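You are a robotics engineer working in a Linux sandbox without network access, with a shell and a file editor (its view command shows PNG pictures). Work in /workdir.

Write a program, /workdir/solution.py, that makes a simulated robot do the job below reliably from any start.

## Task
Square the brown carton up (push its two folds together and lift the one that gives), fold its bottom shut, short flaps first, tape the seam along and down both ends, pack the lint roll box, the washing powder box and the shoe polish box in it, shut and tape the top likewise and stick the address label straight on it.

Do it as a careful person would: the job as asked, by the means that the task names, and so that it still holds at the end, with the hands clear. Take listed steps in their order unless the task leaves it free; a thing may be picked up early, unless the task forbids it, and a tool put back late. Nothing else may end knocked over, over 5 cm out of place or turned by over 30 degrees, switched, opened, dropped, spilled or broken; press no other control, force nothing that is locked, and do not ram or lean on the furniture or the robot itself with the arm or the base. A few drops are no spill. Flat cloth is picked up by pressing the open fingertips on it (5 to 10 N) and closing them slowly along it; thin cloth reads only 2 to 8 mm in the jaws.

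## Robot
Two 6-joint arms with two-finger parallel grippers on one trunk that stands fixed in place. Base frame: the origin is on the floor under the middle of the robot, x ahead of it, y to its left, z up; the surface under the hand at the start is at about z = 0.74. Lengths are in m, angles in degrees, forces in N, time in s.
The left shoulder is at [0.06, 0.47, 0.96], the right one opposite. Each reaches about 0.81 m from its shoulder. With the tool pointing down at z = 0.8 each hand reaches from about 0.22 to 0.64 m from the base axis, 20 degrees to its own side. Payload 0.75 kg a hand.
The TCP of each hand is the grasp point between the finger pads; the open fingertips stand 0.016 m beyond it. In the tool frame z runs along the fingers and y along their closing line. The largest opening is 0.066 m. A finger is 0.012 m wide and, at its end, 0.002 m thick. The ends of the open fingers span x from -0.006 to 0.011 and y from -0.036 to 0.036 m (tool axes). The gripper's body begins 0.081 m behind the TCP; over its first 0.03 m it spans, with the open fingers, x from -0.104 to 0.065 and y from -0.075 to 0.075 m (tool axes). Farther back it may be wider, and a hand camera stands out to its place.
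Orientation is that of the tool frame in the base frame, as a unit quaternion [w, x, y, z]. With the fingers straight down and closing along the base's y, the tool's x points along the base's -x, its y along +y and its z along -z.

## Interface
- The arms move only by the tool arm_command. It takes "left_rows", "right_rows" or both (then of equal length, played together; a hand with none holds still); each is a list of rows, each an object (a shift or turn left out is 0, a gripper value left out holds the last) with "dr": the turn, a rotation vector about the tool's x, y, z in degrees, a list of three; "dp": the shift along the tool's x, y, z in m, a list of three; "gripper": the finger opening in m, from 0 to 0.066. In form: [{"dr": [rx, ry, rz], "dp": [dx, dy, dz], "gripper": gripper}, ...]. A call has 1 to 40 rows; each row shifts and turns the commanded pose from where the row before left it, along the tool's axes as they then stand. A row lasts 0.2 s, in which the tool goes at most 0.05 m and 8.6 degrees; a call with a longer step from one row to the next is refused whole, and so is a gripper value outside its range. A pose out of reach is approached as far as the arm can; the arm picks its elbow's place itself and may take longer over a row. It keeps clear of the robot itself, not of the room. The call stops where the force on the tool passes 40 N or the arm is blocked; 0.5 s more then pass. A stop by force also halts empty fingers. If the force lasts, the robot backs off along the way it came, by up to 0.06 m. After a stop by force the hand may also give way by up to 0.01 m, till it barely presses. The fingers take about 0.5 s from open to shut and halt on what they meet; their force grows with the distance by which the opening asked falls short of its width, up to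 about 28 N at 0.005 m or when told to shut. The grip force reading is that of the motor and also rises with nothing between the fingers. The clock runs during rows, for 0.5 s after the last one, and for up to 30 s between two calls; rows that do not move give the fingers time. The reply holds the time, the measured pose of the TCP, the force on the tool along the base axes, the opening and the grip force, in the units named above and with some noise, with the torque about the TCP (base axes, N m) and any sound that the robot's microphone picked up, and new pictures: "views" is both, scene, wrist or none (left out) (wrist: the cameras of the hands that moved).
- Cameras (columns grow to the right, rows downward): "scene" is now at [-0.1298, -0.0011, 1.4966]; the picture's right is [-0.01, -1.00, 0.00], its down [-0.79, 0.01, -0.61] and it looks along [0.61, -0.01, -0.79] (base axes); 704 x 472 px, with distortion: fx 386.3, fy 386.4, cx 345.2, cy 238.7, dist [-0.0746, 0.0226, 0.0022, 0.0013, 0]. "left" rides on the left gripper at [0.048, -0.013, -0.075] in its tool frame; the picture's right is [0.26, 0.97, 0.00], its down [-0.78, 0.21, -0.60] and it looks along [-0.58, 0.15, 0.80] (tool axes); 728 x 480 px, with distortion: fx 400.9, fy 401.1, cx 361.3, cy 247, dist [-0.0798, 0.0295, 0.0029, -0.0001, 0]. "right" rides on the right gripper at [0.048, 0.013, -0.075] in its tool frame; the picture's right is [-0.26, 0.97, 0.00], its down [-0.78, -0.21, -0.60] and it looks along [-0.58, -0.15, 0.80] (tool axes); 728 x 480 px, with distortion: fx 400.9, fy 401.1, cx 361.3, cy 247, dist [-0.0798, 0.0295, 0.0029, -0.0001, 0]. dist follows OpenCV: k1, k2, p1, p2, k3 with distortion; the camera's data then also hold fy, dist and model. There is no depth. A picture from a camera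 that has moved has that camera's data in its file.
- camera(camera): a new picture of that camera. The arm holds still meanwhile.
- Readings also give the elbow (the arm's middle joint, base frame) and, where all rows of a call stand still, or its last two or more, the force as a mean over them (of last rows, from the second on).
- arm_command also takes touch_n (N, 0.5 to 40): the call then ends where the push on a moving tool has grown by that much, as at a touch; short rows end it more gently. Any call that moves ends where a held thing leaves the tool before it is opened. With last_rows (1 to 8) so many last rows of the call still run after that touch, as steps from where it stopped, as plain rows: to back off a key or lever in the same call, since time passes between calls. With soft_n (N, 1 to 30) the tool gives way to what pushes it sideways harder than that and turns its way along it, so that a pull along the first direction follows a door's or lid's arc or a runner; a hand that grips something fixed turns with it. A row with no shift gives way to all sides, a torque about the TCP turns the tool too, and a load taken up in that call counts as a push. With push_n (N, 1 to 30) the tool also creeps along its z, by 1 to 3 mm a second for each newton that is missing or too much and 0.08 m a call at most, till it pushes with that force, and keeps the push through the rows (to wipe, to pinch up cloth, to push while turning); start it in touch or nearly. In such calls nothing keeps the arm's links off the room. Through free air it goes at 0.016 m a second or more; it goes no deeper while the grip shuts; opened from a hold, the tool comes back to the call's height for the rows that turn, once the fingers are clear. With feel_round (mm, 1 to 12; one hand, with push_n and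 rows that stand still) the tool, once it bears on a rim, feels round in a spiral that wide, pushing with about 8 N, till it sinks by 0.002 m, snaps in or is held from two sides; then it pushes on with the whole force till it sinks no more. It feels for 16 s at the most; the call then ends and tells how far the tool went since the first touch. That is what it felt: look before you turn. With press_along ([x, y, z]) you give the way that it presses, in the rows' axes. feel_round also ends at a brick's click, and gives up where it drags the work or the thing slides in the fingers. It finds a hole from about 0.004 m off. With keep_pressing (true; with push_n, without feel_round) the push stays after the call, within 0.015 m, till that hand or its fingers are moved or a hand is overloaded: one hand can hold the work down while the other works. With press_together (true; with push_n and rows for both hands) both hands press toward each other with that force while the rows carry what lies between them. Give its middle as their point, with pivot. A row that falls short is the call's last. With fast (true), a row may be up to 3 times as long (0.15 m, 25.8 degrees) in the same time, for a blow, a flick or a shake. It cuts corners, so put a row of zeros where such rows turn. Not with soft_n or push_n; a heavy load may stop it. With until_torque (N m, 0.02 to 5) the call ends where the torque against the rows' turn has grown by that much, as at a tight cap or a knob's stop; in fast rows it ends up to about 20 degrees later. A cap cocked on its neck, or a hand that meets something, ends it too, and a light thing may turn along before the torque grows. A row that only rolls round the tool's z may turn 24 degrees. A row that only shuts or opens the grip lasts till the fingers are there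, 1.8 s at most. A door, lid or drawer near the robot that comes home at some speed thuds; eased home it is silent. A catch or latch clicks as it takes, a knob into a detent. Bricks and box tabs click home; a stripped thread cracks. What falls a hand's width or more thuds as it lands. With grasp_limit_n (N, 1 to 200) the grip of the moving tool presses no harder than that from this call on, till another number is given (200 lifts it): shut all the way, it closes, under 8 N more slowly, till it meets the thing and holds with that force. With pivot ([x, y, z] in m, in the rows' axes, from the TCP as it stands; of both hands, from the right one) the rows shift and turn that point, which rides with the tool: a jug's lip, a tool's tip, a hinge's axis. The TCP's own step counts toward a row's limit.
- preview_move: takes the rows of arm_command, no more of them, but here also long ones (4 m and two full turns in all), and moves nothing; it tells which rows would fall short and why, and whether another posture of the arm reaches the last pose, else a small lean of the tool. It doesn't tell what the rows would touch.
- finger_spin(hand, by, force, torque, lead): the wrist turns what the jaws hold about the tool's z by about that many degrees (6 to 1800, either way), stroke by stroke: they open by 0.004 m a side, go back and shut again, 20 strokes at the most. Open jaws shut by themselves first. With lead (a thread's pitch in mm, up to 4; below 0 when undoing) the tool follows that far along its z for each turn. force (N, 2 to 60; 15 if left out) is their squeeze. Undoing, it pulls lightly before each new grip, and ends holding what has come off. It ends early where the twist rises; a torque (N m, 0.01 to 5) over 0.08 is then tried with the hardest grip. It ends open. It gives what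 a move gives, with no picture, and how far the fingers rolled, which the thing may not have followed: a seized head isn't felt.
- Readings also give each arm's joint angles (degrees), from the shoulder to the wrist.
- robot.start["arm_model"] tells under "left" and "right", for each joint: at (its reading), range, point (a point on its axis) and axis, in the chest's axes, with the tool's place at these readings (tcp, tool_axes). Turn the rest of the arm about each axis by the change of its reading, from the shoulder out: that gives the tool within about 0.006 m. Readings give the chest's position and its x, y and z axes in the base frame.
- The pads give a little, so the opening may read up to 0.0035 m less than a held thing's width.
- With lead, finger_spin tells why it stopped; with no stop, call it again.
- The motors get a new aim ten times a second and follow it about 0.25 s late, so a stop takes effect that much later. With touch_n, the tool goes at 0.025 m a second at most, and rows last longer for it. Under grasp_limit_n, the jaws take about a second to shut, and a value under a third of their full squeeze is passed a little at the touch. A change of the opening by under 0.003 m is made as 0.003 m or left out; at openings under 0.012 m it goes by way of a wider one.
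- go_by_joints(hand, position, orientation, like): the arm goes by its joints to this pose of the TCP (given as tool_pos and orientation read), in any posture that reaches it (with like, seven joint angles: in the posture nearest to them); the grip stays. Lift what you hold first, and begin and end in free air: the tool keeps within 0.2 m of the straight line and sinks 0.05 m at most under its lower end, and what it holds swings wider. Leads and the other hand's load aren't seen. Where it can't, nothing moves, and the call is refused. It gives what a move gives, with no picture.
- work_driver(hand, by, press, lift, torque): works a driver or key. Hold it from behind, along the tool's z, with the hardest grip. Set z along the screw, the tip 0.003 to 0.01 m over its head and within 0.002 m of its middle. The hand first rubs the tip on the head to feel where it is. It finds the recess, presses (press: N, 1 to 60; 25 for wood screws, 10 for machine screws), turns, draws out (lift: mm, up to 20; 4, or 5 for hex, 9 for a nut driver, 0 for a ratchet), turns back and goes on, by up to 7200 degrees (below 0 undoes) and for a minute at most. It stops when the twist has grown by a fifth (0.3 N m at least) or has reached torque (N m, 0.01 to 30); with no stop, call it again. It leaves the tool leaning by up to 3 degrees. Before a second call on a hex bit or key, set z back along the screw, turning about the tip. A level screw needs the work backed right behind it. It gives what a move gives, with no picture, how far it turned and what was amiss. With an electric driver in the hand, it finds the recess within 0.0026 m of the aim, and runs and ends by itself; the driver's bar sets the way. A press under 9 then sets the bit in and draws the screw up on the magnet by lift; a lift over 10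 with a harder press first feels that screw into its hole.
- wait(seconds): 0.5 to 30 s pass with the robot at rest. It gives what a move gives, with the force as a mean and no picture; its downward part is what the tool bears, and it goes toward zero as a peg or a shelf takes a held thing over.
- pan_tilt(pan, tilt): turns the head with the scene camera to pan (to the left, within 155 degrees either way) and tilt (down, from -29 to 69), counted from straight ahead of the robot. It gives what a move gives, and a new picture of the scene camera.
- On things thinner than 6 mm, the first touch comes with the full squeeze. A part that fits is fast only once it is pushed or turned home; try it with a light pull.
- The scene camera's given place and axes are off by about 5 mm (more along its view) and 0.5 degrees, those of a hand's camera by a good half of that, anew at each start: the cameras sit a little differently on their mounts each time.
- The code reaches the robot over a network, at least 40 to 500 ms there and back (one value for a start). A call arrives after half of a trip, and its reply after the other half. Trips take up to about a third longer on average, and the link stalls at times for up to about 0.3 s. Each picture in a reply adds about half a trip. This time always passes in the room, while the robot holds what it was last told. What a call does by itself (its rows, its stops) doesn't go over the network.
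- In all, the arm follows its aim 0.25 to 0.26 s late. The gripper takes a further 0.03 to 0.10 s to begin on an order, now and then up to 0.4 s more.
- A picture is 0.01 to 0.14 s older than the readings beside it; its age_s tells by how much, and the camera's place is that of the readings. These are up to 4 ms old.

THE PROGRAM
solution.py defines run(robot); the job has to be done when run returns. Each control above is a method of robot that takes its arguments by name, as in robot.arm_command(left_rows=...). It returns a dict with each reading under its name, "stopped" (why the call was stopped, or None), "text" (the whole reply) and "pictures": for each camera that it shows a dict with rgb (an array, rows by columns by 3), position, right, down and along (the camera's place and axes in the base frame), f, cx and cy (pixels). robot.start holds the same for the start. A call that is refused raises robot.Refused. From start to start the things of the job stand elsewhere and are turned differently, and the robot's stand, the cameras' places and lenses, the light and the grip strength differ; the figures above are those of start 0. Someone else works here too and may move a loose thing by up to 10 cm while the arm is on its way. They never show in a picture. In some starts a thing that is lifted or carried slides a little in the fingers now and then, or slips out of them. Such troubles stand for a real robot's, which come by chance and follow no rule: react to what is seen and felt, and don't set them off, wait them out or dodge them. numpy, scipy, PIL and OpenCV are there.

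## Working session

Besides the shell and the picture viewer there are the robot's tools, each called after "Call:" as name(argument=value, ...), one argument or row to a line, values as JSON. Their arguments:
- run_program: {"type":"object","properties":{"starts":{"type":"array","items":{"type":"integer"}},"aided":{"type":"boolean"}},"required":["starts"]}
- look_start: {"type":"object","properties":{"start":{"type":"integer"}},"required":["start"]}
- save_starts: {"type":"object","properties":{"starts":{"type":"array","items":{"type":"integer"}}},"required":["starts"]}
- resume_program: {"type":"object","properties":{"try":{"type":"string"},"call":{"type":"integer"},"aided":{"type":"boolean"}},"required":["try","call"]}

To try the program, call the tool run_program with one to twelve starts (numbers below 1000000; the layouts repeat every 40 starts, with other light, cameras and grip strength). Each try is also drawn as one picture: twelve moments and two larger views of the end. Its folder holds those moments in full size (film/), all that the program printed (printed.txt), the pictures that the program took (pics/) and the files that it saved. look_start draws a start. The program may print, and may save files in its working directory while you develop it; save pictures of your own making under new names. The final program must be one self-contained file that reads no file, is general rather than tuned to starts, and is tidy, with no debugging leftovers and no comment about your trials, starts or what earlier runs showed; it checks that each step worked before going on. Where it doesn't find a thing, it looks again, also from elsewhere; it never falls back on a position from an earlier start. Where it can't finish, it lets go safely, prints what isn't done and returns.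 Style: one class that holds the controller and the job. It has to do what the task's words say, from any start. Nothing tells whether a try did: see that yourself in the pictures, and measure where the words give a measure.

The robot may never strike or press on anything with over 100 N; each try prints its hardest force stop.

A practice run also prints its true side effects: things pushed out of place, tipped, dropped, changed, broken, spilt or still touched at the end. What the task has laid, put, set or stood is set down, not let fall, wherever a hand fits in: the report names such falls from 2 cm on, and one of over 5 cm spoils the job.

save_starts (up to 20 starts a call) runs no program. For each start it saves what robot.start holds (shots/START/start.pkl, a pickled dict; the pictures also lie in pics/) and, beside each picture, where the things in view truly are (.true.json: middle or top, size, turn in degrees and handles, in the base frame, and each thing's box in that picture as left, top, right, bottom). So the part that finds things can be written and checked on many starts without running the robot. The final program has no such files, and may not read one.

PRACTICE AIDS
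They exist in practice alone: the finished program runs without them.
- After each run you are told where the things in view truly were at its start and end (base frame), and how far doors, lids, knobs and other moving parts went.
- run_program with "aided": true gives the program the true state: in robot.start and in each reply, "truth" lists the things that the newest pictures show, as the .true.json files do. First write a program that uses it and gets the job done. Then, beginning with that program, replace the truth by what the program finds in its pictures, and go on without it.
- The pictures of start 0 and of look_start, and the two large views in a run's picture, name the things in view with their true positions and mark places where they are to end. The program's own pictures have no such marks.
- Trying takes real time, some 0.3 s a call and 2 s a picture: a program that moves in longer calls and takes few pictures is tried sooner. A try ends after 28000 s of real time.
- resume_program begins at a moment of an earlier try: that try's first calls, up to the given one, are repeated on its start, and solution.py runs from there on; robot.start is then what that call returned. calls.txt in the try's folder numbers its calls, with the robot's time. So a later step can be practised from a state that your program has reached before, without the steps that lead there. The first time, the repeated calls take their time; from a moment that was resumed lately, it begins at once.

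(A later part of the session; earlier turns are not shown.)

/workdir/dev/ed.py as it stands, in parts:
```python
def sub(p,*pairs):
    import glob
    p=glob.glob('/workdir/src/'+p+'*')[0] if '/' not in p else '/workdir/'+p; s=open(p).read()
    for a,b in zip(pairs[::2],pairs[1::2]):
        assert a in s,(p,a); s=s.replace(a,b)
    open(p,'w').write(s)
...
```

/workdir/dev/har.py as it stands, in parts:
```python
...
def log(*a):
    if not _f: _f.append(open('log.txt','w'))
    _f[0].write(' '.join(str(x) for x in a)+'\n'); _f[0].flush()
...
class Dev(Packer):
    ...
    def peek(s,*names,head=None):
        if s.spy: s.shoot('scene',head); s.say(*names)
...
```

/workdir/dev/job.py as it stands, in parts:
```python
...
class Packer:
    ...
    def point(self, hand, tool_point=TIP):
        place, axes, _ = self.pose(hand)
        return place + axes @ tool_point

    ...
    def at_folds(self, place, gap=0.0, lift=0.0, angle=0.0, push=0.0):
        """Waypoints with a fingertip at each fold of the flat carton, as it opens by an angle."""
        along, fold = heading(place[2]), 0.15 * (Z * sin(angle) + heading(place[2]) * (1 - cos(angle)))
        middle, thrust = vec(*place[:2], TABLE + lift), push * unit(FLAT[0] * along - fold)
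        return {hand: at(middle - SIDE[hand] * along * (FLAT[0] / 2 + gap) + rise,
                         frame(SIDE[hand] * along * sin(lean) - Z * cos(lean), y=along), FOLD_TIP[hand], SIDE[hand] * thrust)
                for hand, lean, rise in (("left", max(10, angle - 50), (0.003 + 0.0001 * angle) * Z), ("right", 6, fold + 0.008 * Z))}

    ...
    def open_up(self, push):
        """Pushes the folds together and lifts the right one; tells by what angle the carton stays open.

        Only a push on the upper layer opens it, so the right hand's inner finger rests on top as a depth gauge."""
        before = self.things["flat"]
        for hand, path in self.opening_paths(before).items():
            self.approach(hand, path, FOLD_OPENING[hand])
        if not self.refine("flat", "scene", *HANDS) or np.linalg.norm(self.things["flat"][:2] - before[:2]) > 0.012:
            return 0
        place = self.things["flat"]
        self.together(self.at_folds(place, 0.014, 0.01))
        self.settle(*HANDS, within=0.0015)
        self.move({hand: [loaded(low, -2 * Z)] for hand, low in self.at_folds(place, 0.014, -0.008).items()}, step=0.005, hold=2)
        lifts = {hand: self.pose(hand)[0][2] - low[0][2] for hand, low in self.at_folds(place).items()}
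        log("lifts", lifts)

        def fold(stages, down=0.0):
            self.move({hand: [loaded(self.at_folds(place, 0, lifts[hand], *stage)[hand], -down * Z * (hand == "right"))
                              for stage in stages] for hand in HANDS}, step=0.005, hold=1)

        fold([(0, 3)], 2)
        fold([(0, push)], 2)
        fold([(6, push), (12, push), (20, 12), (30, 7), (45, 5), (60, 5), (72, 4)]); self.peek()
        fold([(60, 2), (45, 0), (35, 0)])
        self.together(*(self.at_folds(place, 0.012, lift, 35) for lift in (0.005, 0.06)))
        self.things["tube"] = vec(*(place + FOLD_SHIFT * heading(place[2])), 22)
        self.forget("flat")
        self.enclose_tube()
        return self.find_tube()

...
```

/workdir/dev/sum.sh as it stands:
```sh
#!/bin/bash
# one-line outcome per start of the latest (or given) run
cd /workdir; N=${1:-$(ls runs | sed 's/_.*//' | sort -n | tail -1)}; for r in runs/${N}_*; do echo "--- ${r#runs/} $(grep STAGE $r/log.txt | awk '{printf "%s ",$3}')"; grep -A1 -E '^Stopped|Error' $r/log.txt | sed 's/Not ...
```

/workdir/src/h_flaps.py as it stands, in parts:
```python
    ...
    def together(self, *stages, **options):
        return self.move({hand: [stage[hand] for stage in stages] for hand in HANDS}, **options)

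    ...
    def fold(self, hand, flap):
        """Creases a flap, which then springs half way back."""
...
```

```bash
cd /workdir/dev; python - <<'E'
from ed import *
sub('g_','''                              for stage in stages] for hand in HANDS}, step=0.005, hold=1)
''','''                              for stage in stages] for hand in HANDS}, step=0.005, hold=1)
            return np.linalg.norm(self.point("left") - self.point("right"))
''','''        fold([(0, push)], 2)
        fold([(6, push), (12, push), (20, 12), (30, 7), (45, 5), (60, 5), (72, 4)]); self.peek()
        fold([(60, 2), (45, 0), (35, 0)])
        self.together(*(self.at_folds(place, 0.012, lift, 35) for lift in (0.005, 0.06)))
''','''        span = fold([(0, push)], 2)
        fold([(5, push)])
        fold([(11, push)])
        gives = fold([(20, 12), (35, 7)]) < span - 0.007; log("gives", span - np.linalg.norm(self.point("left") - self.point("right")))
        stages = [(45, 5), (60, 5), (72, 4), (60, 2), (45, 0), (35, 0)] if gives else [(0, 5), (0, 0)]
        fold(stages)
        self.together(*(self.at_folds(place, 0.012, lift, stages[-1][0]) for lift in (0.005, 0.06)))
''')
E
cd ..; cat src/h_flaps.py src/j_pack.py src/k_label.py; dev/full.sh None "d.spy=0"
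```

```text
    # The standing carton. Its sides are the near and far end and the right and left long side.

    def stand(self, place, lower):
        """Notes where the carton stands with its upper flaps open; lower is the angle of the flaps beneath."""
        self.carton, self.lower = np.r_[place[:3], np.zeros(5)], lower
        self.height = TABLE + WALL + (0.001 if lower else FLAP)
        self.enclose()

    def enclose(self):
        self.obstacles["carton"] = bounds(carton_model(self.height, self.lower)(self.carton)[0], self.carton[2])

    def fit_carton(self, view, search=False):
        spread = 0.02, 0.02, 10, 2 if self.lower else 12, 8, 8, 8, 8
        place, quality = fit_card(view, carton_model(self.height, self.lower), [self.carton], spread, search)
        return np.r_[place[:4], self.carton[4:]], quality

    def carton_stayed(self, within=0.012):
        """Measures the carton past the arms; false if it is no longer where it was."""
        place, quality = self.fit_carton(self.look())
        log("stayed", place, quality); self.say()
        stayed = quality > 0.15 and np.all(np.abs(place - self.carton)[:3] < vec(1, 1, 500) * within)
        if stayed:
            self.carton = place
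        return stayed

    def find_carton(self):
        """Measures the carton with the arms out of the way, and searches for it if need be."""
        self.rest(*HANDS)
        for view in self.views():
            place, quality = self.fit_carton(view, search=True)
            log("carton", place, quality); self.say()
            if quality > 0.18:
                self.carton = place
                return self.enclose()
        raise Failed("the carton is lost from sight")

    def get_ready(self, plan, *openings):
        """Takes hands to the start of the paths that plan gives, and again if the carton has been moved meanwhile."""
        for _ in range(3):
            for (hand, path), opening in zip(plan().items(), itertools.cycle(openings)):
                self.approach(hand, path, opening)
            if self.carton_stayed():
                return plan()
            self.find_carton()
        raise Failed("the carton doesn't stay in its place")

    def rim(self):
        """The middle of the carton's upper face and the ways from there to its near end and to its right side."""
        return vec(*self.carton[:2], self.height + WALL + 0.001), heading(self.carton[2]), heading(self.carton[2] + 90 + self.carton[3])

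    def together(self, *stages, **options):
        return self.move({hand: [stage[hand] for stage in stages] for hand in HANDS}, **options)

    def at_short_flaps(self, place, lift=0.0):
        """Waypoints that pinch both upright short flaps; the place is the carton's x, y, heading and skew."""
        centre, along = vec(*place[:2], self.height + WALL + 0.05 + lift), heading(place[2])
        normal, right = heading(place[2] + place[3]), heading(place[2] + place[3] + 90)
        return {"left": at(centre + along * (LONG - 0.002) + normal * 0.012, frame(-normal * sin(18) - Z * cos(18), x=right), NONE),
                "right": at(centre - along * (LONG - 0.002), frame(-right * sin(12) - Z * cos(12), x=right), NONE)}

    def pinch(self, hand, path, force=200):
        self.go(hand, *path)
        self.settle(hand)
        self.set_grip(hand, 0, force)
        log("pinch", self.width(hand))

    def carry_carton(self, goal):
        """Carries the open carton to a goal by its short flaps and sets it square; the right hand keeps its hold."""
        def plan():
            return self.each_hand([self.at_short_flaps(*stage) for stage in ((self.carton, 0.06), (self.carton,), (place,), (place, 0.06))])

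        place = vec(*goal, 0 if self.lower else 2)
        for _ in range(3):
            for hand, path in reversed(self.get_ready(plan, 0.05).items()):
                self.pinch(hand, path[:2])
            stages = self.at_short_flaps(self.carton, 0.006), self.at_short_flaps(place, 0.006), self.at_short_flaps(place)
            if min(map(self.width, HANDS)) > 0.001 and self.together(*stages, step=0.008, angle=3, hold=1):
                self.carton[:4] = place; self.peek()
                self.let_go("left", 0.05)
                return self.enclose()
            span = self.point("left") - self.point("right")
            self.carton[:3] = *(self.point("right") + span / 2)[:2], azimuth(span)
            self.enclose()
            for hand in HANDS:
                self.let_go(hand, 0.05)
            self.find_carton()
        raise Failed("the carton slips from the fingers")

    def on_flap(self, side, angle, radius, offset=0.0, clear=0.0):
        """A point over a flap's outside, at a radius from its hinge; the offset goes to the left side or the near end."""
        middle, along, right = self.rim()
        out = (along, -along, right, -right)[side]
        hinge = middle + (out * (LONG - 0.002) - right * offset - 0.004 * Z if side < 2 else out * (SHORT - 0.002) + along * offset - 0.001 * Z)
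        return hinge + radius * (Z * cos(angle) - out * sin(angle)) + clear * (out * cos(angle) + Z * sin(angle))

    def folding(self, flap):
        """Waypoints that fold a flap in. The finger's side bears down on its edge, so the carton doesn't slide."""
        way, offset, end = ((180, 0.01, 62), (-40, 0.04, 85), (-80, -0.01, 88), (130, 0.03, 80))[flap]
        way, start = heading(self.carton[2] + way), np.clip(self.carton[4 + flap], -25, 45)
        path = [at(self.on_flap(flap, angle, FLAP, offset), sloping(way, np.interp(angle, (-25, 0, 20, 60, 88), (-22, 0, 3, 18, 36))),
                   vec(0.014, 0, -0.004), -(3, 4.5)[flap > 1] / sin(max(angle, 35)) * Z) for angle in np.linspace(start, end, 7)]
        return [shifted(path[0], 0.04 * Z), shifted(path[0], 0.012 * Z), shifted(path[0], NONE), *path]

    def fold(self, hand, flap):
        """Creases a flap, which then springs half way back."""
        self.approach(hand, self.folding(flap), 0)
        self.carton_stayed(0.03)
        path = self.folding(flap)
        self.go(hand, *path[:2])
        self.settle(hand)
        self.go(hand, *path[2:6], step=0.006); self.peek()
        self.go(hand, *path[6:], step=0.006, hold=1); self.peek()
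        self.go(hand, *(shifted(path[-k], lift * Z) for k, lift in ((2, -0.005), (3, 0), (4, 0.005), (4, 0.03))), step=0.01); self.peek()
        self.carton[4 + flap] = 27 if flap == NEAR else 42

    def lift_off(self, hand, height=0.07):
        back = -unit(self.aim[hand][1][:, 2] * (1, 1, 0))
        self.go(hand, shifted(self.aim[hand], 0.02 * Z + 0.003 * back), shifted(self.aim[hand], height * Z + 0.03 * back), step=0.012)

    def pressing(self, flap, axes, tip, radius, offset, end, force):
        """Waypoints on which a fingertip presses a creased flap down to an angle."""
        path = [at(self.on_flap(flap, angle, radius, offset, 0.002), axes, tip, -force * np.interp(angle, (50, 90), (0, 1)) * Z)
                for angle in np.linspace(self.carton[4 + flap], end, 6)]
        return [shifted(path[0], 0.055 * Z), *path]

    def press(self, hand, path):
        """Presses flaps down along a path, and makes sure that they went."""
        if not self.go(hand, *path, step=0.008, hold=1) or self.pose(hand)[0][2] > path[-1][0][2] + 0.018:
            raise Failed("a flap doesn't go down")
        log("press", (self.pose(hand)[0] - path[-1][0]) * 1000)

    def hold_down(self, hand, flap):
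        """Keeps the near or the right flap shut with the fingertips."""
        self.carton_stayed(0.03)
        way, pitch, *press = (180, 35, 0.042, 0.03, 100, 6) if flap == NEAR else (-65, 58, 0.05, -0.035, 90, 11)
        path = self.pressing(flap, sloping(heading(self.carton[2] + way), pitch), vec(0.011, 0, 0.016), *press)
        self.go(hand, path[0])
        self.settle(hand)
        self.press(hand, path[1:]); self.peek()
        self.carton[4 + flap] = press[2]

    def crease_far_flap(self):
        """Pinches the far flap against its wall, so that it stays in."""
        def plan():
            middle, along, right = self.rim()
            axes = frame(-right * sin(12) - Z * cos(12), x=right)
            inner = vec(0.0025, np.sign(axes[:, 1] @ along) * 0.034, 0.015)
            return self.pressing(FAR, axes, inner, 0.05, 0.005, 135, 4) + [at(self.on_flap(FAR, 180, 0.042, 0.005), axes)]

        self.approach("right", plan(), OPEN)
        self.carton_stayed(0.03)
        path = plan()
        self.go("right", path[0])
        self.settle("right")
        self.press("right", path[1:]); self.peek()
        self.set_grip("right", 0, 10); self.peek()
        self.set_grip("right", OPEN)
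        self.go("right", *(shifted(waypoint, NONE) for waypoint in path[-2::-1]), step=0.012); self.peek()
        self.carton[4 + FAR] = 98

    def straddling(self):
        """Waypoints that press the left flap shut too, with a fingertip of the left hand on each long flap."""
        middle, along, right = self.rim()
        holds = [at(middle + 0.065 * along, sloping(heading(self.carton[2] + way), pitch), vec(0.011, 0, 0.016), -17 * Z)
                 for way, pitch in ((185, 58), (195, 58), (195, 35))]
        return self.easiest("left", [[shifted(hold, z * Z - t * right) for z, t in ((0.09, 0.014), (0.04, 0.014), (0.02, 0.004), (0, 0))]
                                     + [hold] for hold in holds])

    def fold_flaps(self):
        """Folds the upper flaps in, the short ones first; the left hand ends holding them shut."""
        self.fold("left", NEAR)
        self.hold_down("left", NEAR)
        self.let_go("right", away=0.055 * Z)
        self.fold("right", FAR)
        self.crease_far_flap(); self.mark("far")
        self.fold("right", RIGHT)
        self.hold_down("right", RIGHT)
        self.lift_off("left", 0.11); self.mark("right")
        self.fold("left", LEFT)
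        self.hold_shut()
        self.lift_off("right")

    def hold_shut(self):
        self.approach("left", self.straddling(), OPEN)
        self.carton_stayed(0.03)
        path = self.straddling()
        self.go("left", path[0])
        self.settle("left")
        self.press("left", path[1:]); self.peek()
        self.set_grip("left", 0.045); self.peek()
        self.carton[4:] = 90
        self.enclose()

    # Turning the carton over

    def at_ends(self, place, height, force=0.0, gap=0.0, roll=None):
        """Waypoints that hold the carton by its end walls. Given a roll, the right fingers are open to turn it."""
        centre, along = vec(*place[:2], TABLE + height), heading(place[2])
        if roll is None:
            left, right = slanting(-along, 50), slanting(along, -25)
        else:
            left, right = slanting(-along, 8, 78), turn(along, 25 - roll) @ frame(along - 0.14 * cos(roll) * Z, x=Z)
        return {hand: at(centre - SIDE[hand] * along * (LONG + gap), axes, TIP, SIDE[hand] * along * force)
                for hand, axes in zip(HANDS, (left, right))}

    def turning(self, start, goal):
        """The stages in which the hands take the carton off its top flaps and set it on its bottom."""
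        low, high = 0.072, 2 * WALL + FLAP - 0.072
        return ([self.at_ends(start, high + lift, force, gap, 0)
                 for lift, force, gap in ((0.04, 0, 0.025), (0, 0, 0.012), (0, 0, 0), (0, SQUEEZE, 0), (0.025, SQUEEZE, 0))]
                + [self.at_ends(goal, 0.02 + SHORT * sin(roll) + max(high * cos(roll), -low * cos(roll)), SQUEEZE, 0, roll)
                   for roll in (15, 35, 60, 120, 150, 180)]
                + [self.at_ends(goal, low + lift, force, gap, 180)
                   for lift, force, gap in ((0, SQUEEZE, 0), (0, 0, 0), (0, 0, 0.015), (0.05, 0, 0.03))])

    def turning_place(self):
        fixed = self.blocks_of("gun", "label")

        def merit(place):
            hands = np.concatenate([placed(hand_spheres(OPEN), stage[hand]) for stage in self.turning(place, place) for hand in HANDS])
            room = min(clearance(fixed, [on_table(place, (2 * LONG, 0.24, 0.1))]), *(gap_to(hands, box) for box in fixed))
            return min(room, 0.022) - np.linalg.norm((place - PACKING) * (0.06, 0.06, 0.0003))

        for place in sorted((PACKING + (0, y, yaw) for y in np.linspace(-0.09, 0.06, 11) for yaw in range(-12, 19, 6)), key=merit)[::-1]:
            if all(self.trace(hand, path) for stages in (self.turning(place, place), self.lifting(place))
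                   for hand, path in self.each_hand(stages).items()):
                return place
        raise Failed("there is no room to turn the carton over")

    def packing_place(self):
        def merit(place):
            room = clearance(self.blocks_of("gun", "label"), [on_table(place, (2 * LONG, 2 * SHORT, 0.1))])
            return min(room, 0.015) - np.linalg.norm((place - PACKING) * (0.1, 0.25, 0.0003))

        return max((PACKING + (x, y, yaw) for x in (0, -0.015, -0.03) for y in np.linspace(0, -0.05, 6) for yaw in (0, 8, 15)), key=merit)

    def each_hand(self, stages):
        return {hand: [stage[hand] for stage in stages] for hand in HANDS}

    def lifting(self, goal):
        """The stages in which the hands carry the shut carton between them to a goal."""
        half = (0.06, 0, 0.03), (0.02, 0, 0.012), (0.02, 0, 0), (0.02, SQUEEZE, 0), (0.032, SQUEEZE, 0)
        return [self.at_ends(place, self.height - TABLE + lift, force, gap) for place, order in ((self.carton, half), (goal, half[::-1]))
                for lift, force, gap in order]

    def lift_across(self, goal):
        self.get_ready(lambda: self.each_hand(self.lifting(goal)), 0)
        stages = self.lifting(goal)
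        self.together(*stages[:2])
        self.settle(*HANDS, within=0.004)
        self.together(*stages[2:6], step=0.008, angle=4); self.peek()
        self.together(*stages[6:], step=0.008); self.peek()
        self.carton[:3] = goal
        self.enclose()

    def fetch_boxes(self, place):
        """Takes away the boxes that would hinder turning the carton at a place, or be hard to reach while it is packed."""
        zones = [on_table(self.packing_place(), (0.24, 0.225, 0.18), (0, -0.028)), on_table(place, (0.24, 0.27, 0.01)),
                 on_table(place, (0.21, 0.17, 0.01), (-0.215, -0.01))]
        for name in GOODS:
            if name in self.boxes_in(zones) or self.things[name][1] > -0.08:
                for _ in range(5):
                    if not self.move_box(name, *itertools.product((zones, []), (PACKING_LEANS, LEANS))):
                        break
        self.clear(zones)

    def turn_over(self):
        goal = self.turning_place()
        self.fetch_boxes(goal); self.mark("fetched")
        self.lift_across(goal); self.mark("across")
        self.get_ready(lambda: self.each_hand(self.turning(self.carton, goal)), 0, OPEN)
        stages = self.turning(self.carton, goal)
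        self.together(*stages[:2])
        self.settle(*HANDS)
        self.together(*stages[2:5], step=0.006); self.peek()
        self.together(*stages[5:8], step=0.01, angle=5); self.peek()
        self.together(*stages[8:11], step=0.01, angle=5); self.peek()
        self.together(*stages[11:], step=0.006); self.peek()
        self.stand(goal, 90)
        self.find_carton()
        self.centre_carton(0.01)

    def centre_carton(self, within=0.018):
        """Brings the open carton to the place for packing if it has strayed from there."""
        if np.any(np.abs(self.carton[:3] - self.packing_place()) > vec(1.2, 1, 500) * within):
            self.carry_carton(self.packing_place())
            self.let_go("right", 0.05)
            self.find_carton()

    def bend_left_flap(self, start, angle):
        """Bends the far long flap out of the hand's way or back up, while the left hand holds the carton."""
        def plan():
            axes = sloping(heading(self.carton[2] - 5), 60 if angle < start else 42)
            hold = at(self.on_flap(RIGHT, 0, 0.03, 0.02), sloping(heading(self.carton[2] + 180), 78), NONE)
            path = []
            for share, via in zip(np.linspace(0.3, 1, 6), np.linspace(start, angle, 6)):
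                force = share * self.on_flap(LEFT, via, 0, clear=1) - share * self.on_flap(LEFT, via, 0)
                path.append(at(self.on_flap(LEFT, via, 0.058, 0.01, -0.003), axes, TIP, 8 * force) if angle < start else
                            at(self.on_flap(LEFT, via, FLAP, -0.01, 0.006), axes, NONE, -2.3 * force))
            first = shifted(path[0], 0.015 * np.sign(start - angle) * self.rim()[2])
            last = shifted(path[-2], 0.015 * np.sign(start - angle) * self.rim()[2] + 0.07 * Z)
            return {"left": [shifted(hold, 0.09 * Z), hold, *(loaded(hold, -waypoint[2][:3] * (1, 1, 0) - 4 * Z) for waypoint in path), hold],
                    "right": [shifted(first, 0.05 * Z), first, *path, last]}

        paths = self.get_ready(plan, 0.045, 0)
        self.pinch("left", paths["left"][:2])
        self.go("right", *paths["right"][:2])
        self.settle("right")
        self.move({hand: path[2:-1] for hand, path in paths.items()}, step=0.006, hold=1); self.peek()
        if angle > start:
            self.settle("right", within=0.003, rounds=2); self.peek()
        self.move({hand: path[-1:] for hand, path in paths.items()}, step=0.008); self.peek()
        self.let_go("left", 0.045, 0.09 * Z)
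        self.carton[4 + LEFT] = -46 if angle < start else -8
        self.enclose()
        self.find_carton()

    # Packing. The boxes go in crosswise, side by side from the near end on, which leaves the far flap room to swing.

    def stowing(self, name, grip, stages):
        """Waypoints that hold a box at places along the carton, lifted over its floor and tilted toward its near end."""
        middle, along, right = self.rim()
        yaw, path = self.carton[2] + 90 * np.sign(grip[1][0, 0]), []
        for slot, lift, tilt in stages:
            centre = vec(*(middle + along * slot - right * min(0.017, 0.066 - GOODS[name][1][0] / 2))[:2], TABLE + FLOOR + lift)
            place, axes, _ = self.holding((*centre[:2], yaw), grip, FLOOR + lift)
            edge, swing = centre - np.sign(tilt) * along * GOODS[name][1][1] / 2, turn(-right, tilt)
            path.append(at(edge + swing @ (place - edge), swing @ axes, NONE))
        return path

    def way_in(self, name, hand, grip):
        """The waypoints from over the carton to the first free slot (five of them) and out again."""
        slot = min(0.045, self.filled - 0.012 - GOODS[name][1][1] / 2)
        entry = min(slot - 0.018, 0.02)
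        first, last = np.interp((entry, slot), *TILTS)
        return self.stowing(name, grip, [
            (0, 0.19, 16 * SIDE[hand]), (entry, 0.08, first), (entry, 0.02, first), (slot, 0.005, last), (slot, -0.003, last),
            (slot - 0.04 * sin(last), 0.04, last), (0, 0.08, 0), (0, 0.18, 16 * SIDE[hand])])

    def packed_at(self, name):
        """Where along the carton a box lies in it, if it does."""
        colour, size = GOODS[name]
        self.find_carton()
        grid, like = from_above(self.look(), colour, TABLE + FLOOR + size[2])
        s, t, _ = ((grid[like > 0] - self.carton[:3]) @ turn(Z, self.carton[2])).T
        s = s[(np.abs(s) < LONG) & (np.abs(t) < SHORT)]; log("packed", name, len(s), len(s) and np.percentile(s, (8, 92))); self.say(name)
        return np.percentile(s, (8, 92)).mean() if len(s) > 25 else None

    def lower_in(self, name, hand, grip):
        """Sets the held box down in the first free slot, farther back if it comes to rest on its neighbour."""
        for _ in range(3):
            path = self.way_in(name, hand, grip)
            if not self.go(hand, path[1], step=0.012):
                break
            self.settle(hand)
            self.go(hand, *path[2:4], step=0.008, angle=3)
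            self.go(hand, loaded(path[4], -3.5 * Z), step=0.003, hold=1); self.peek(name); log("above", self.pose(hand)[0] - path[4][0])
            if self.pose(hand)[0][2] < path[4][0][2] + 0.012:
                break
            self.filled -= 0.012
        self.let_go(hand, GOODS[name][1][1] + 0.01, NONE)
        self.go(hand, *path[5:-1], step=0.008, angle=4)
        self.go(hand, path[-1])

    def pack_box(self, name, hand, grip):
        if self.take_box(name, hand, grip, [self.holding(self.things[name], grip, lift) for lift in (0.06, 0)]):
            self.shift(hand, 0.06 * Z); self.mark("held")
            path = self.get_ready(lambda: {hand: self.way_in(name, hand, grip)}, None)[hand]
            if self.width(hand) > 0.03:
                self.go(hand, path[0], step=0.012)
                self.lower_in(name, hand, grip)
                slot = self.packed_at(name)
                if slot is not None:
                    del self.things[name]
                    return self.close_ranks(name, slot)
            self.let_go(hand, away=NONE)
        self.look_again(name, hand)

    def advance(self, name):
        """Packs a box, or brings it to where it can be taken better; false if neither can be done yet."""
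        for hand, grip in self.box_grips(name, self.things[name], PACKING_LEANS):
            if self.trace(hand, self.way_in(name, hand, grip)):
                self.pack_box(name, hand, grip)
                return True
        return self.move_box(name, ([], PACKING_LEANS), ([], LEANS))

    def pack(self):
        for _ in range(18):
            waiting = [name for name in GOODS if name in self.things]
            if not waiting:
                return
            if not any(map(self.advance, waiting)):
                self.rest(*HANDS)
                self.locate(*waiting)
                if not any(map(self.advance, waiting)):
                    break
            self.mark("pack")
        raise Failed("the boxes can't be packed")

    def close_ranks(self, name, slot):
        """Pushes a box toward the near end, with two fingertips so that it stays square, while the left hand backs the carton."""
        def plan():
            middle, along, right = self.rim()
            point, stages = vec(*(middle - right * 0.015)[:2], TABLE + 0.026), []
            first, last = max(slot - width / 2 - 0.026, -0.085), self.filled - width - 0.009
            for s, z, force in ((-0.02, 0.18, 0), (first, 0.07, 0), (first, 0, 0), (last, 0, 3), (last - 0.02, 0.01, 0),
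                                (-0.03, 0.08, 0), (-0.02, 0.18, 0)):
                tilt = np.interp(s, (-0.085, -0.03, 0, 0.06), (-22, 0, 12, 27))
                axes = turn(-right, tilt) @ frame(-Z - 0.05 * right, x=-along)
                stages.append({"right": at(point + along * (s - z * sin(tilt)) + z * Z, axes, force=force * along),
                               "left": self.at_ends(self.carton, 0.072 + z / 4, force, z / 6, 180)["left"]})
            return dict(reversed(self.each_hand(stages).items()))

        width = GOODS[name][1][1]
        for _ in range(3):
            self.centre_carton()
            paths = self.get_ready(plan, 0.045, 0)
            self.move({hand: path[:2] for hand, path in paths.items()})
            self.settle(*HANDS)
            self.move({hand: path[2:4] for hand, path in paths.items()}, step=0.008, angle=3, hold=1); self.peek(*GOODS)
            self.move({hand: path[4:-1] for hand, path in paths.items()}, step=0.008, angle=4)
            self.move({hand: path[-1:] for hand, path in paths.items()})
            slot = self.packed_at(name)
            if slot is None:
                raise Failed(f"the {name} doesn't lie flat in the carton")
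            if slot + width / 2 > self.filled - 0.007:
                break
        self.filled = min(self.filled - width, slot - width / 2 + 0.002); log("filled", self.filled, slot)

    # The label

    def at_label(self, middle, yaw, hold, lift=0.0, back=0.0, pitch=None):
        """The waypoint that pinches the free end of a label; hold is the hand's skew, pitch and spin."""
        way = heading(yaw + hold[0])
        return at(middle - 0.04 * heading(yaw) + lift * Z - back * way, sloping(way, pitch or hold[1]) @ turn(Z, hold[2]))

    def peeling(self, hold):
        place = self.things["label"]
        return [self.at_label(vec(*place[:2], TABLE + LABEL_HEIGHT), place[2], hold, *stage)
                for stage in ((0.05, 0.03), (0.006, 0.03), (0, 0), (0.05, -0.005), (0.12, 0))]

    def label_place(self):
        """Where the label belongs: along the seam, toward its left."""
        middle, _, right = self.rim()
        return middle - 0.026 * right, self.carton[2] + 180

    def laying(self, hold, slip=NONE):
        """Waypoints that set the label's drooping end on the carton and unroll the rest from there."""
        middle, yaw = self.label_place()
        middle = middle - turn(Z, yaw) @ vec(0.04 + slip[0], slip[1], 0) + 0.04 * heading(yaw - slip[2])
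        return [self.at_label(middle, yaw - slip[2], hold, *stage) for stage in (
            (0.11, -0.013, 12), (0.07, -0.013, 12), (0.043, -0.013, 12), (0.03, -0.007, 18), (0.018, -0.002, 24), (0.008, 0, 26))]

    def take_label(self):
        """Peels the label off its feeder by the free end, and tells how the hand holds it."""
        for _ in range(3):
            self.locate("label")
            holds = [(skew, pitch, spin) for skew in (0, -20, 20, -40, 40) for pitch in (18, 28, 38) for spin in (90, -90)]
            hold = next((hold for hold in holds if self.workable("left", self.peeling(hold), 0.008, ignore=["label"], opening=0.035)
                         and self.workable("left", self.laying(hold), ignore=["carton"])), None)
            if hold is None:
                raise Failed("the label is out of reach")
            self.approach("left", self.peeling(hold), 0.035)
            if self.refine("label", "left", "scene"):
                path = self.peeling(hold)
                self.go("left", path[1])
                self.settle("left")
                self.pinch("left", path[2:3])
                self.go("left", *path[3:], step=0.006)
                self.held["left"] = rod(0.05 * Z, 0.085 * Z, 0.05, 2)
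                return hold
        raise Failed("the label doesn't stay in its place")

    def label_slip(self, hold):
        """How far the held label lies along and across from where it was pinched, and how it is turned."""
        tip, yaw = self.point("left"), azimuth(self.pose("left")[1][:, 2]) - hold[0]
        self.held["left"] = np.zeros((0, 4))
        views, slip = [self.look()], (0, 0, 0, 16)
        for spread in ((0.008, 0.012, 12, 3), (0.004, 0.004, 4, 3)):
            slip, quality = fit(views, hanging_label(tip, yaw), slip, spread, "white")
        log("label slip", slip, quality); self.say("address label")
        if quality < 0.15:
            raise Failed("the label is not in the fingers")
        return slip[:3]

    def dabbing(self, middle, yaw, stations):
        """Waypoints that press the right fingertips on the label at stations along it; wiping would drag the carton."""
        spots = [at(middle + s * heading(yaw), sloping(heading(yaw + 170), 60), vec(0.011, 0, 0.016), -6 * Z) for s in stations]
        return [shifted(spots[0], 0.05 * Z)] + [waypoint for spot in spots for waypoint in (
            shifted(spot, 0.01 * Z), shifted(spot, NONE), spot, spot, shifted(spot, 0.012 * Z))]

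    def label_on_carton(self):
        """The middle and heading of the label on the carton."""
        middle, yaw = self.label_place()
        view, model = self.look(), lambda p: label_model(p, middle[2] - TABLE)
        place = best_fit([fit([view], model, (*middle[:2], yaw + twist), (0.02, 0.02, 10), "white") for twist in (0, -12, 12)], 0.3)
        log("label", place, middle, yaw); self.say("address label")
        if place is None:
            raise Failed("the label is not on the carton")
        return vec(*place[:2], middle[2]), place[2]

    def stick_label(self):
        hold = self.take_label()
        self.go("left", self.get_ready(lambda: {"left": self.laying(hold)}, None)["left"][1])
        self.settle("left"); self.mark("over")
        path = self.laying(hold, self.label_slip(hold))
        self.go("left", path[1])
        self.settle("left")
        self.go("left", *path[2:], step=0.005, hold=1)
        path = self.dabbing(*self.label_place(), [0.025])
        self.approach("right", path, 0.035)
        self.go("right", *path[1:-1], step=0.008)
        self.set_grip("left", 0.012)
        self.shift("left", -0.06 * self.aim["left"][1][:, 2] * (1, 1, 0.3), step=0.005)
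        self.go("right", path[-1], path[0])
        self.find_carton()
        for opening in (0.056, 0.018):
            path = self.dabbing(*self.label_on_carton(), np.linspace(0.052, -0.052, 10))
            self.approach("right", path, opening)
            self.settle("right")
            self.go("right", *path[1:], path[0], step=0.01)
            self.find_carton()
        middle, yaw = self.label_on_carton()
        if abs(wrap(yaw - self.carton[2], 180)) > 5 or np.any(np.abs((middle - self.rim()[0]) @ turn(Z, yaw))[:2] + LABEL / 2 > (LONG, SHORT)):
            raise Failed("the label sits askew")
```

Call:
run_program(
  starts=[49,53,72,42,45],
  aided=true,
)

```text
start 49: the program ran to its end; ended at 1932 s after 877 calls; force stops 0; side effects: none; picture: runs/168_start49/film.png
truly, at the start (base frame, m): brown carton middle [0.32, 0.053, 0.742], turned -113.0 degrees; lint roll box middle [0.545, 0.121, 0.763], turned 88.0 degrees; brown carton inside top [0.279, 0.071, 0.818], turned -113.0 degrees; washing powder box middle [0.552, 0.036, 0.76], turned 70.0 degrees; shoe polish box middle [0.512, -0.14, 0.758], turned -145.0 degrees; address label middle [0.483, 0.277, 0.815], turned -64.0 degrees; label feeder middle [0.507, 0.289, 0.777], turned -64.0 degrees; brown carton back top flap middle [0.344, -0.119, 0.751], turned to 0.0 degrees (shut 90.0, open 0.0); brown carton back wall middle [0.262, -0.085, 0.751], turned to 178.0 degrees (shut 90.0, open 0.0); brown carton front top flap middle [0.402, 0.019, 0.742], turned to 0.0 degrees (shut 90.0, open 0.0); brown carton left wall middle [0.333, 0.086, 0.748], turned to 2.0 degrees (shut 90.0, open 0.0); brown carton left top flap middle [0.412, 0.053, 0.748], turned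 to 0.0 degrees (shut 90.0, open 0.0); brown carton back bottom flap middle [0.18, -0.05, 0.751], turned to 0.0 degrees (shut 90.0, open 0.0); brown carton left bottom flap middle [0.255, 0.119, 0.748], turned to 0.0 degrees (shut 90.0, open 0.0); brown carton front bottom flap middle [0.238, 0.088, 0.742], turned to 0.0 degrees (shut 90.0, open 0.0); twin castor middle [0.455, 0.533, 0.784], turned -90.0 degrees
truly, at the end (base frame, m): address label middle [0.398, -0.104, 0.845], turned -134.0 degrees; twin castor middle [0.455, 0.533, 0.784], turned -90.0 degrees; twin castor middle [0.455, 0.609, 0.784], turned -90.0 degrees; twin castor middle [0.535, 0.533, 0.784], turned -90.0 degrees; twin castor middle [0.535, 0.609, 0.784], turned -90.0 degrees; red tape gun middle [0.4, -0.366, 0.769], turned 6.0 degrees; castor block middle [0.495, 0.58, 0.753], turned -90.0 degrees; label feeder middle [0.507, 0.289, 0.777], turned -64.0 degrees; brown carton right top flap middle [0.433, -0.173, 0.834], turned to 97.0 degrees (shut 90.0, open 0.0)
truly, parts that move: brown carton back top flap turns from 90 (shut) to 0 (open) degrees: 0 at the start, -1.9 to 90.4 on the way, 90.2 at the end; brown carton back wall turns from 90 (shut) to 0 (open) degrees: 178 at the start, 45 to 178 on the way, 90.4 at the end; brown carton front top flap turns from 90 (shut) to 0 (open) degrees: 0 at the start, -82 to 90.3 on the way, 90.2 at the end; brown carton left wall turns from 90 (shut) to 0 (open) degrees: 2 at the start, 2 to 135 on the way, 89.6 at the end; brown carton left top flap turns from 90 (shut) to 0 (open) degrees: 0 at the start, -12.4 to 94.9 on the way, 89.9 at the end; brown carton back bottom flap turns from 90 (shut) to 0 (open) degrees: 0 at the start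, -7 to 90.3 on the way, 90.1 at the end; brown carton left bottom flap turns from 90 (shut) to 0 (open) degrees: 0 at the start, -12.2 to 97.1 on the way, 89.7 at the end; brown carton front bottom flap turns from 90 (shut) to 0 (open) degrees: 0 at the start, -2.7 to 90.3 on the way, 90 at the end

start 53: the program ran to its end; ended at 2063 s after 908 calls; force stops 0; side effects: none; picture: runs/168_start53/film.png
truly, at the start (base frame, m): brown carton middle [0.359, -0.023, 0.742], turned -100.0 degrees; lint roll box middle [0.593, 0.09, 0.763], turned -173.0 degrees; brown carton inside top [0.315, -0.015, 0.818], turned -100.0 degrees; washing powder box middle [0.559, -0.048, 0.76], turned -112.0 degrees; shoe polish box middle [0.521, -0.241, 0.758], turned 17.0 degrees; address label middle [0.481, 0.233, 0.815], turned -77.0 degrees; brown carton back wall middle [0.332, -0.17, 0.751], turned to 178.0 degrees (shut 90.0, open 0.0); brown carton back top flap middle [0.42, -0.186, 0.751], turned to 0.0 degrees (shut 90.0, open 0.0); brown carton back bottom flap middle [0.245, -0.155, 0.751], turned to 0.0 degrees (shut 90.0, open 0.0); brown carton front top flap middle [0.446, -0.038, 0.742], turned to 0.0 degrees (shut 90.0, open 0.0); brown carton left top flap middle [0.449, -0.003, 0.748], turned to 0.0 degrees (shut 90.0, open 0.0); brown carton left wall middle [0.365, 0.012, 0.748], turned to 2.0 degrees (shut 90.0, open 0.0); red tape gun middle [0.363, -0.408, 0.769], turned 6.0 degrees; brown carton left bottom flap middle [0.281, 0.027, 0.748], turned to 0.0 degrees (shut 90.0, open 0.0); brown carton front bottom flap middle [0.271, -0.007, 0.742], turned to 0.0 degrees (shut 90.0, open 0.0); label feeder middle [0.506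, 0.239, 0.777], turned -77.0 degrees
truly, at the end (base frame, m): address label middle [0.409, -0.123, 0.845], turned -135.0 degrees; twin castor middle [0.505, 0.482, 0.784], turned -90.0 degrees; twin castor middle [0.505, 0.558, 0.784], turned -90.0 degrees; red tape gun middle [0.358, -0.414, 0.769], turned 3.0 degrees; twin castor middle [0.585, 0.482, 0.784], turned -90.0 degrees; twin castor middle [0.585, 0.558, 0.784], turned -90.0 degrees; castor block middle [0.545, 0.53, 0.753], turned -90.0 degrees; brown carton back top flap middle [0.365, -0.17, 0.843], turned to 90.2 degrees (shut 90.0, open 0.0); brown carton back wall middle [0.338, -0.197, 0.792], turned to 91.8 degrees (shut 90.0, open 0.0)
truly, parts that move: brown carton back wall turns from 90 (shut) to 0 (open) degrees: 178 at the start, 45 to 178 on the way, 91.8 at the end; brown carton back top flap turns from 90 (shut) to 0 (open) degrees: 0 at the start, -1.8 to 90.6 on the way, 90.2 at the end; brown carton back bottom flap turns from 90 (shut) to 0 (open) degrees: 0 at the start, -8.5 to 90.3 on the way, 90 at the end; brown carton front top flap turns from 90 (shut) to 0 (open) degrees: 0 at the start, -85.6 to 90.3 on the way, 90.3 at the end; brown carton left top flap turns from 90 (shut) to 0 (open) degrees: 0 at the start, -14.5 to 98.8 on the way, 90 at the end; brown carton left wall turns from 90 (shut) to 0 (open) degrees: 2 at the start, 2 to 135 on the way, 88.2 at the end; brown carton left bottom flap turns from 90 (shut) to 0 (open) degrees: 0 at the start, -14.3 to 95.8 on the way, 89.8 at the end; brown carton front bottom flap turns from 90 (shut) to 0 (open) degrees: 0 at the start, -0.9 to 90.6 on the way, 90.1 at the end

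start 72: the program ran to its end; ended at 1862 s after 898 calls; force stops 1, the hardest at 51 N; side effects: none; picture: runs/168_start72/film.png
truly, at the start (base frame, m): brown carton middle [0.453, -0.081, 0.742], turned -91.0 degrees; lint roll box middle [0.633, -0.08, 0.765], turned 51.0 degrees; brown carton inside top [0.409, -0.08, 0.818], turned -91.0 degrees; washing powder box middle [0.632, -0.195, 0.76], turned -71.0 degrees; shoe polish box middle [0.643, -0.304, 0.758], turned 29.0 degrees; address label middle [0.433, 0.133, 0.815], turned -104.0 degrees; brown carton back bottom flap middle [0.362, -0.229, 0.751], turned to 0.0 degrees (shut 90.0, open 0.0); brown carton back wall middle [0.451, -0.23, 0.751], turned to 178.0 degrees (shut 90.0, open 0.0); brown carton front bottom flap middle [0.364, -0.079, 0.742], turned to 0.0 degrees (shut 90.0, open 0.0); brown carton left bottom flap middle [0.369, -0.044, 0.748], turned to 0.0 degrees (shut 90.0, open 0.0); brown carton back top flap middle [0.54, -0.232, 0.751], turned to 0.0 degrees (shut 90.0, open 0.0); brown carton left wall middle [0.454, -0.045, 0.748], turned to 2.0 degrees (shut 90.0, open 0.0); label feeder middle [0.458, 0.127, 0.777], turned -104.0 degrees; brown carton front top flap middle [0.542, -0.082, 0.742], turned to -0.0 degrees (shut 90.0, open 0.0); red tape gun middle [0.429, -0.477, 0.769], turned 17.0 degrees; brown carton left top flap middle [0.539, -0.047, 0.748], turned to 0.0 degrees (shut 90.0, open 0.0)
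truly, at the end (base frame, m): brown carton middle [0.445, -0.084, 0.792], turned -46.0 degrees; address label middle [0.409, -0.123, 0.845], turned -135.0 degrees; red tape gun middle [0.417, -0.478, 0.769], turned 15.0 degrees; twin castor middle [0.555, 0.458, 0.784], turned -90.0 degrees; twin castor middle [0.555, 0.382, 0.784], turned -90.0 degrees; twin castor middle [0.635, 0.458, 0.784], turned -90.0 degrees; brown carton back top flap middle [0.366, -0.168, 0.843], turned to 90.2 degrees (shut 90.0, open 0.0); castor block middle [0.595, 0.43, 0.753], turned -90.0 degrees; twin castor middle [0.635, 0.382, 0.784], turned -90.0 degrees; brown carton back wall middle [0.339, -0.195, 0.792], turned to 91.9 degrees (shut 90.0, open 0.0)
truly, parts that move: brown carton back bottom flap turns from 90 (shut) to 0 (open) degrees: 0 at the start, -19.7 to 90.3 on the way, 90.2 at the end; brown carton back wall turns from 90 (shut) to 0 (open) degrees: 178 at the start, 45.3 to 178 on the way, 91.9 at the end; brown carton front bottom flap turns from 90 (shut) to 0 (open) degrees: 0 at the start, -1.1 to 90.6 on the way, 90 at the end; brown carton left bottom flap turns from 90 (shut) to 0 (open) degrees: 0 at the start, -14.7 to 99 on the way, 89.8 at the end; brown carton back top flap turns from 90 (shut) to 0 (open) degrees: 0 at the start, -1.5 to 90.3 on the way, 90.2 at the end; brown carton left wall turns from 90 (shut) to 0 (open) degrees: 2 at the start, 2 to 134.7 on the way, 88.1 at the end; brown carton front top flap turns from 90 (shut) to 0 (open) degrees: -0 at the start, -84 to 90.3 on the way, 90.2 at the end; brown carton left top flap turns from 90 (shut) to 0 (open) degrees: 0 at the start, -14.1 to 94.1 on the way, 89.9 at the end

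start 42: the program ran to its end; ended at 1743 s after 925 calls; force stops 0; side effects: none; picture: runs/168_start42/film.png
truly, at the start (base frame, m): brown carton middle [0.333, -0.04, 0.742], turned -79.0 degrees; lint roll box middle [0.531, 0.092, 0.763], turned -105.0 degrees; brown carton inside top [0.289, -0.048, 0.818], turned -79.0 degrees; washing powder box middle [0.551, -0.062, 0.76], turned -91.0 degrees; shoe polish box middle [0.542, -0.24, 0.758], turned -143.0 degrees; address label middle [0.355, 0.229, 0.815], turned -69.0 degrees; label feeder middle [0.38, 0.238, 0.777], turned -69.0 degrees; brown carton left wall middle [0.326, -0.006, 0.748], turned to 2.0 degrees (shut 90.0, open 0.0); brown carton left top flap middle [0.41, 0.01, 0.748], turned to 0.0 degrees (shut 90.0, open 0.0); brown carton left bottom flap middle [0.243, -0.021, 0.748], turned to 0.0 degrees (shut 90.0, open 0.0); brown carton front top flap middle [0.42, -0.023, 0.742], turned to 0.0 degrees (shut 90.0, open 0.0); brown carton back wall middle [0.361, -0.187, 0.751], turned to 178.0 degrees (shut 90.0, open 0.0); brown carton back bottom flap middle [0.273, -0.204, 0.751], turned to 0.0 degrees (shut 90.0, open 0.0); brown carton front bottom flap middle [0.245, -0.057, 0.742], turned to 0.0 degrees (shut 90.0, open 0.0); brown carton back top flap middle [0.448, -0.171, 0.751], turned to 0.0 degrees (shut 90.0, open 0.0); red tape gun middle [0.438, -0.385, 0.769], turned -5.0 degrees
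truly, at the end (base frame, m): address label middle [0.425, -0.121, 0.845], turned -135.0 degrees; twin castor middle [0.455, 0.482, 0.784], turned -90.0 degrees; twin castor middle [0.455, 0.559, 0.784], turned -90.0 degrees; twin castor middle [0.535, 0.482, 0.784], turned -90.0 degrees; twin castor middle [0.535, 0.558, 0.784], turned -90.0 degrees; red tape gun middle [0.433, -0.385, 0.769], turned -5.0 degrees; castor block middle [0.495, 0.53, 0.753], turned -90.0 degrees; label feeder middle [0.38, 0.238, 0.777], turned -69.0 degrees; brown carton back top flap middle [0.364, -0.169, 0.843], turned to 90.2 degrees (shut 90.0, open 0.0); brown carton back wall middle [0.337, -0.196, 0.792], turned to 91.1 degrees (shut 90.0, open 0.0)
truly, parts that move: brown carton left wall turns from 90 (shut) to 0 (open) degrees: 2 at the start, 2 to 135 on the way, 88.9 at the end; brown carton left top flap turns from 90 (shut) to 0 (open) degrees: 0 at the start, -13.9 to 99.7 on the way, 90 at the end; brown carton left bottom flap turns from 90 (shut) to 0 (open) degrees: 0 at the start, -12.1 to 103.7 on the way, 89.8 at the end; brown carton front top flap turns from 90 (shut) to 0 (open) degrees: 0 at the start, -81.7 to 90.3 on the way, 90.3 at the end; brown carton back wall turns from 90 (shut) to 0 (open) degrees: 178 at the start, 45 to 178 on the way, 91.1 at the end; brown carton back bottom flap turns from 90 (shut) to 0 (open) degrees: 0 at the start, -20.7 to 90.3 on the way, 90 at the end; brown carton front bottom flap turns from 90 (shut) to 0 (open) degrees: 0 at the start, -0.4 to 90.9 on the way, 90.1 at the end; brown carton back top flap turns from 90 (shut) to 0 (open) degrees: 0 at the start, -1.5 to 90.6 on the way, 90.2 at the end

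start 45: the program ran to its end; ended at 1602 s after 841 calls; force stops 0; side effects: none; picture: runs/168_start45/film.png
truly, at the start (base frame, m): brown carton middle [0.329, -0.128, 0.742], turned -88.0 degrees; lint roll box middle [0.387, 0.1, 0.763], turned -33.0 degrees; brown carton inside top [0.285, -0.13, 0.818], turned -88.0 degrees; washing powder box middle [0.516, -0.082, 0.76], turned -53.0 degrees; shoe polish box middle [0.556, -0.263, 0.758], turned 29.0 degrees; address label middle [0.54, 0.126, 0.815], turned -67.0 degrees; brown carton left wall middle [0.328, -0.093, 0.748], turned to 2.0 degrees (shut 90.0, open 0.0); brown carton left top flap middle [0.413, -0.09, 0.748], turned to 0.0 degrees (shut 90.0, open 0.0); brown carton back wall middle [0.335, -0.278, 0.751], turned to 178.0 degrees (shut 90.0, open 0.0); brown carton back top flap middle [0.424, -0.274, 0.751], turned to 0.0 degrees (shut 90.0, open 0.0); brown carton left bottom flap middle [0.243, -0.097, 0.748], turned to 0.0 degrees (shut 90.0, open 0.0); brown carton back bottom flap middle [0.247, -0.282, 0.751], turned to 0.0 degrees (shut 90.0, open 0.0); brown carton front top flap middle [0.418, -0.124, 0.742], turned to 0.0 degrees (shut 90.0, open 0.0); label feeder middle [0.564, 0.136, 0.777], turned -67.0 degrees; brown carton front bottom flap middle [0.24, -0.132, 0.742], turned to 0.0 degrees (shut 90.0, open 0.0); red tape gun middle [0.37, -0.519, 0.769], turned -1.0 degrees
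truly, at the end (base frame, m): brown carton middle [0.444, -0.083, 0.792], turned -45.0 degrees; address label middle [0.409, -0.123, 0.845], turned -134.0 degrees; twin castor middle [0.455, 0.459, 0.784], turned -90.0 degrees; red tape gun middle [0.361, -0.518, 0.769], turned 0.0 degrees; twin castor middle [0.455, 0.383, 0.784], turned -90.0 degrees; twin castor middle [0.535, 0.459, 0.784], turned -90.0 degrees; twin castor middle [0.535, 0.383, 0.784], turned -90.0 degrees; castor block middle [0.495, 0.43, 0.753], turned -90.0 degrees; brown carton back top flap middle [0.365, -0.167, 0.843], turned to 90.2 degrees (shut 90.0, open 0.0); brown carton back wall middle [0.338, -0.194, 0.792], turned to 91.7 degrees (shut 90.0, open 0.0)
truly, parts that move: brown carton left wall turns from 90 (shut) to 0 (open) degrees: 2 at the start, 2 to 134.7 on the way, 88.3 at the end; brown carton left top flap turns from 90 (shut) to 0 (open) degrees: 0 at the start, -11.7 to 100.8 on the way, 89.9 at the end; brown carton back wall turns from 90 (shut) to 0 (open) degrees: 178 at the start, 45.3 to 178 on the way, 91.7 at the end; brown carton back top flap turns from 90 (shut) to 0 (open) degrees: 0 at the start, -1.1 to 90.6 on the way, 90.2 at the end; brown carton left bottom flap turns from 90 (shut) to 0 (open) degrees: 0 at the start, -11.6 to 101.5 on the way, 89.7 at the end; brown carton back bottom flap turns from 90 (shut) to 0 (open) degrees: 0 at the start, -24 to 90.3 on the way, 90 at the end; brown carton front top flap turns from 90 (shut) to 0 (open) degrees: 0 at the start, -89.9 to 90.3 on the way, 90.3 at the end; brown carton front bottom flap turns from 90 (shut) to 0 (open) degrees: 0 at the start, -0.3 to 90.8 on the way, 90 at the end
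```

```bash
cd /workdir; dev/sum.sh; grep -h -E "^gives|^found tube|^label " runs/168*/log.txt | cut -c1-120; cp -r src tmp/src_168; cp dev/final.py tmp/final_168.py
```

```text
--- 168_start42 86 216 230 325 391 502 702 797 865 923 
tape [1. 1. 1. 1.]
tape [1. 1. 1. 1.]
--- 168_start45 86 181 196 284 354 408 627 718 784 839 
tape [0.95 0.95 1.   1.  ]
tape [1. 1. 1. 1.]
--- 168_start49 86 198 212 306 369 467 661 754 820 876 
tape [1. 1. 1. 1.]
tape [1. 1. 1. 1.]
--- 168_start53 86 200 214 309 377 493 692 783 849 906 
tape [1. 1. 1. 1.]
tape [1. 1. 1. 1.]
--- 168_start72 86 168 181 273 338 428 684 776 842 897 
tape [1. 1. 1. 1.]
tape [1. 1. 1. 1.]
gives -0.0037818974609740708
found tube [ 0.371 -0.05  89.865 -2.828] 0.2850439387203505
gives 0.012839603103115493
found tube [ 0.369 -0.028 83.184 25.233] 0.2745039151842946
found tube [ 0.364 -0.109 80.877 77.671] 0.3011236788987303
label slip [-0.    -0.003  4.658 12.975] 0.6974611189216375
label [  0.423  -0.122 314.85 ] [ 0.408 -0.124  0.846] 315.00303886909506
label [  0.422  -0.122 314.48 ] [ 0.408 -0.124  0.846] 315.00303886909506
label [  0.422  -0.122 314.58 ] [ 0.408 -0.124  0.846] 315.00303886909506
gives 0.012187633164483513
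found tube [ 0.334 -0.131 91.698 19.488] 0.32039989970314214
found tube [ 0.333 -0.206 92.93  78.098] 0.3276152177457464
label slip [ 0.     0.002 -1.275 15.717] 0.6981403341478839
label [  0.412  -0.125 315.153] [ 0.411 -0.122  0.846] 314.48903297918855
label [  0.411  -0.125 315.422] [ 0.41  -0.122  0.846] 314.7099156040142
label [  0.411  -0.125 315.522] [ 0.41  -0.122  0.846] 314.7099156040142
gives 0.0133908421707008
found tube [ 0.334  0.014 95.028 25.773] 0.28747628555770816
found tube [ 0.345 -0.052 94.635 73.554] 0.22530212174291234
found tube [ 0.347 -0.05  93.713 84.859] 0.3450490093340004
label slip [ 0.005 -0.006 -0.787 14.33 ] 0.7235105095990002
label [  0.403  -0.102 316.355] [ 0.404 -0.101  0.846] 315.170102355772
label [  0.403  -0.102 315.94 ] [ 0.403 -0.1    0.846] 315.6393455355957
label [  0.403  -0.102 315.935] [ 0.403 -0.1    0.846] 315.6393455355957
gives -0.0036397861646393914
found tube [ 0.373 -0.032 85.426 -1.73 ] 0.2698175203255119
gives 0.012652461357355704
found tube [ 0.349  0.011 96.865 22.907] 0.27698285879981976
found tube [ 0.361 -0.068 96.237 79.371] 0.31541703752569156
label slip [ 0.004  0.005 -2.726 15.556] 0.7159333136312815
label [  0.409  -0.123 314.885] [ 0.409 -0.123  0.846] 314.88520967478166
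label [  0.409  -0.123 315.239] [ 0.409 -0.123  0.846] 314.828493091421
label [  0.409  -0.123 315.192] [ 0.409 -0.123  0.846] 314.8132929616543
gives 0.013379193625202901
found tube [  0.355  -0.087 102.235  16.921] 0.25517542758541956
found tube [  0.342  -0.058 103.406  27.819] 0.2317608484579984
found tube [  0.36   -0.166 103.284 102.181] 0.3137497123047483
label slip [ 0.001 -0.002 -2.63  15.106] 0.727776786350474
label [  0.408  -0.119 314.762] [ 0.41  -0.117  0.846] 314.7853115832147
label [  0.409  -0.119 314.94 ] [ 0.41  -0.117  0.846] 314.7853115832147
label [  0.409  -0.119 314.86 ] [ 0.41  -0.117  0.846] 314.7853115832147
```

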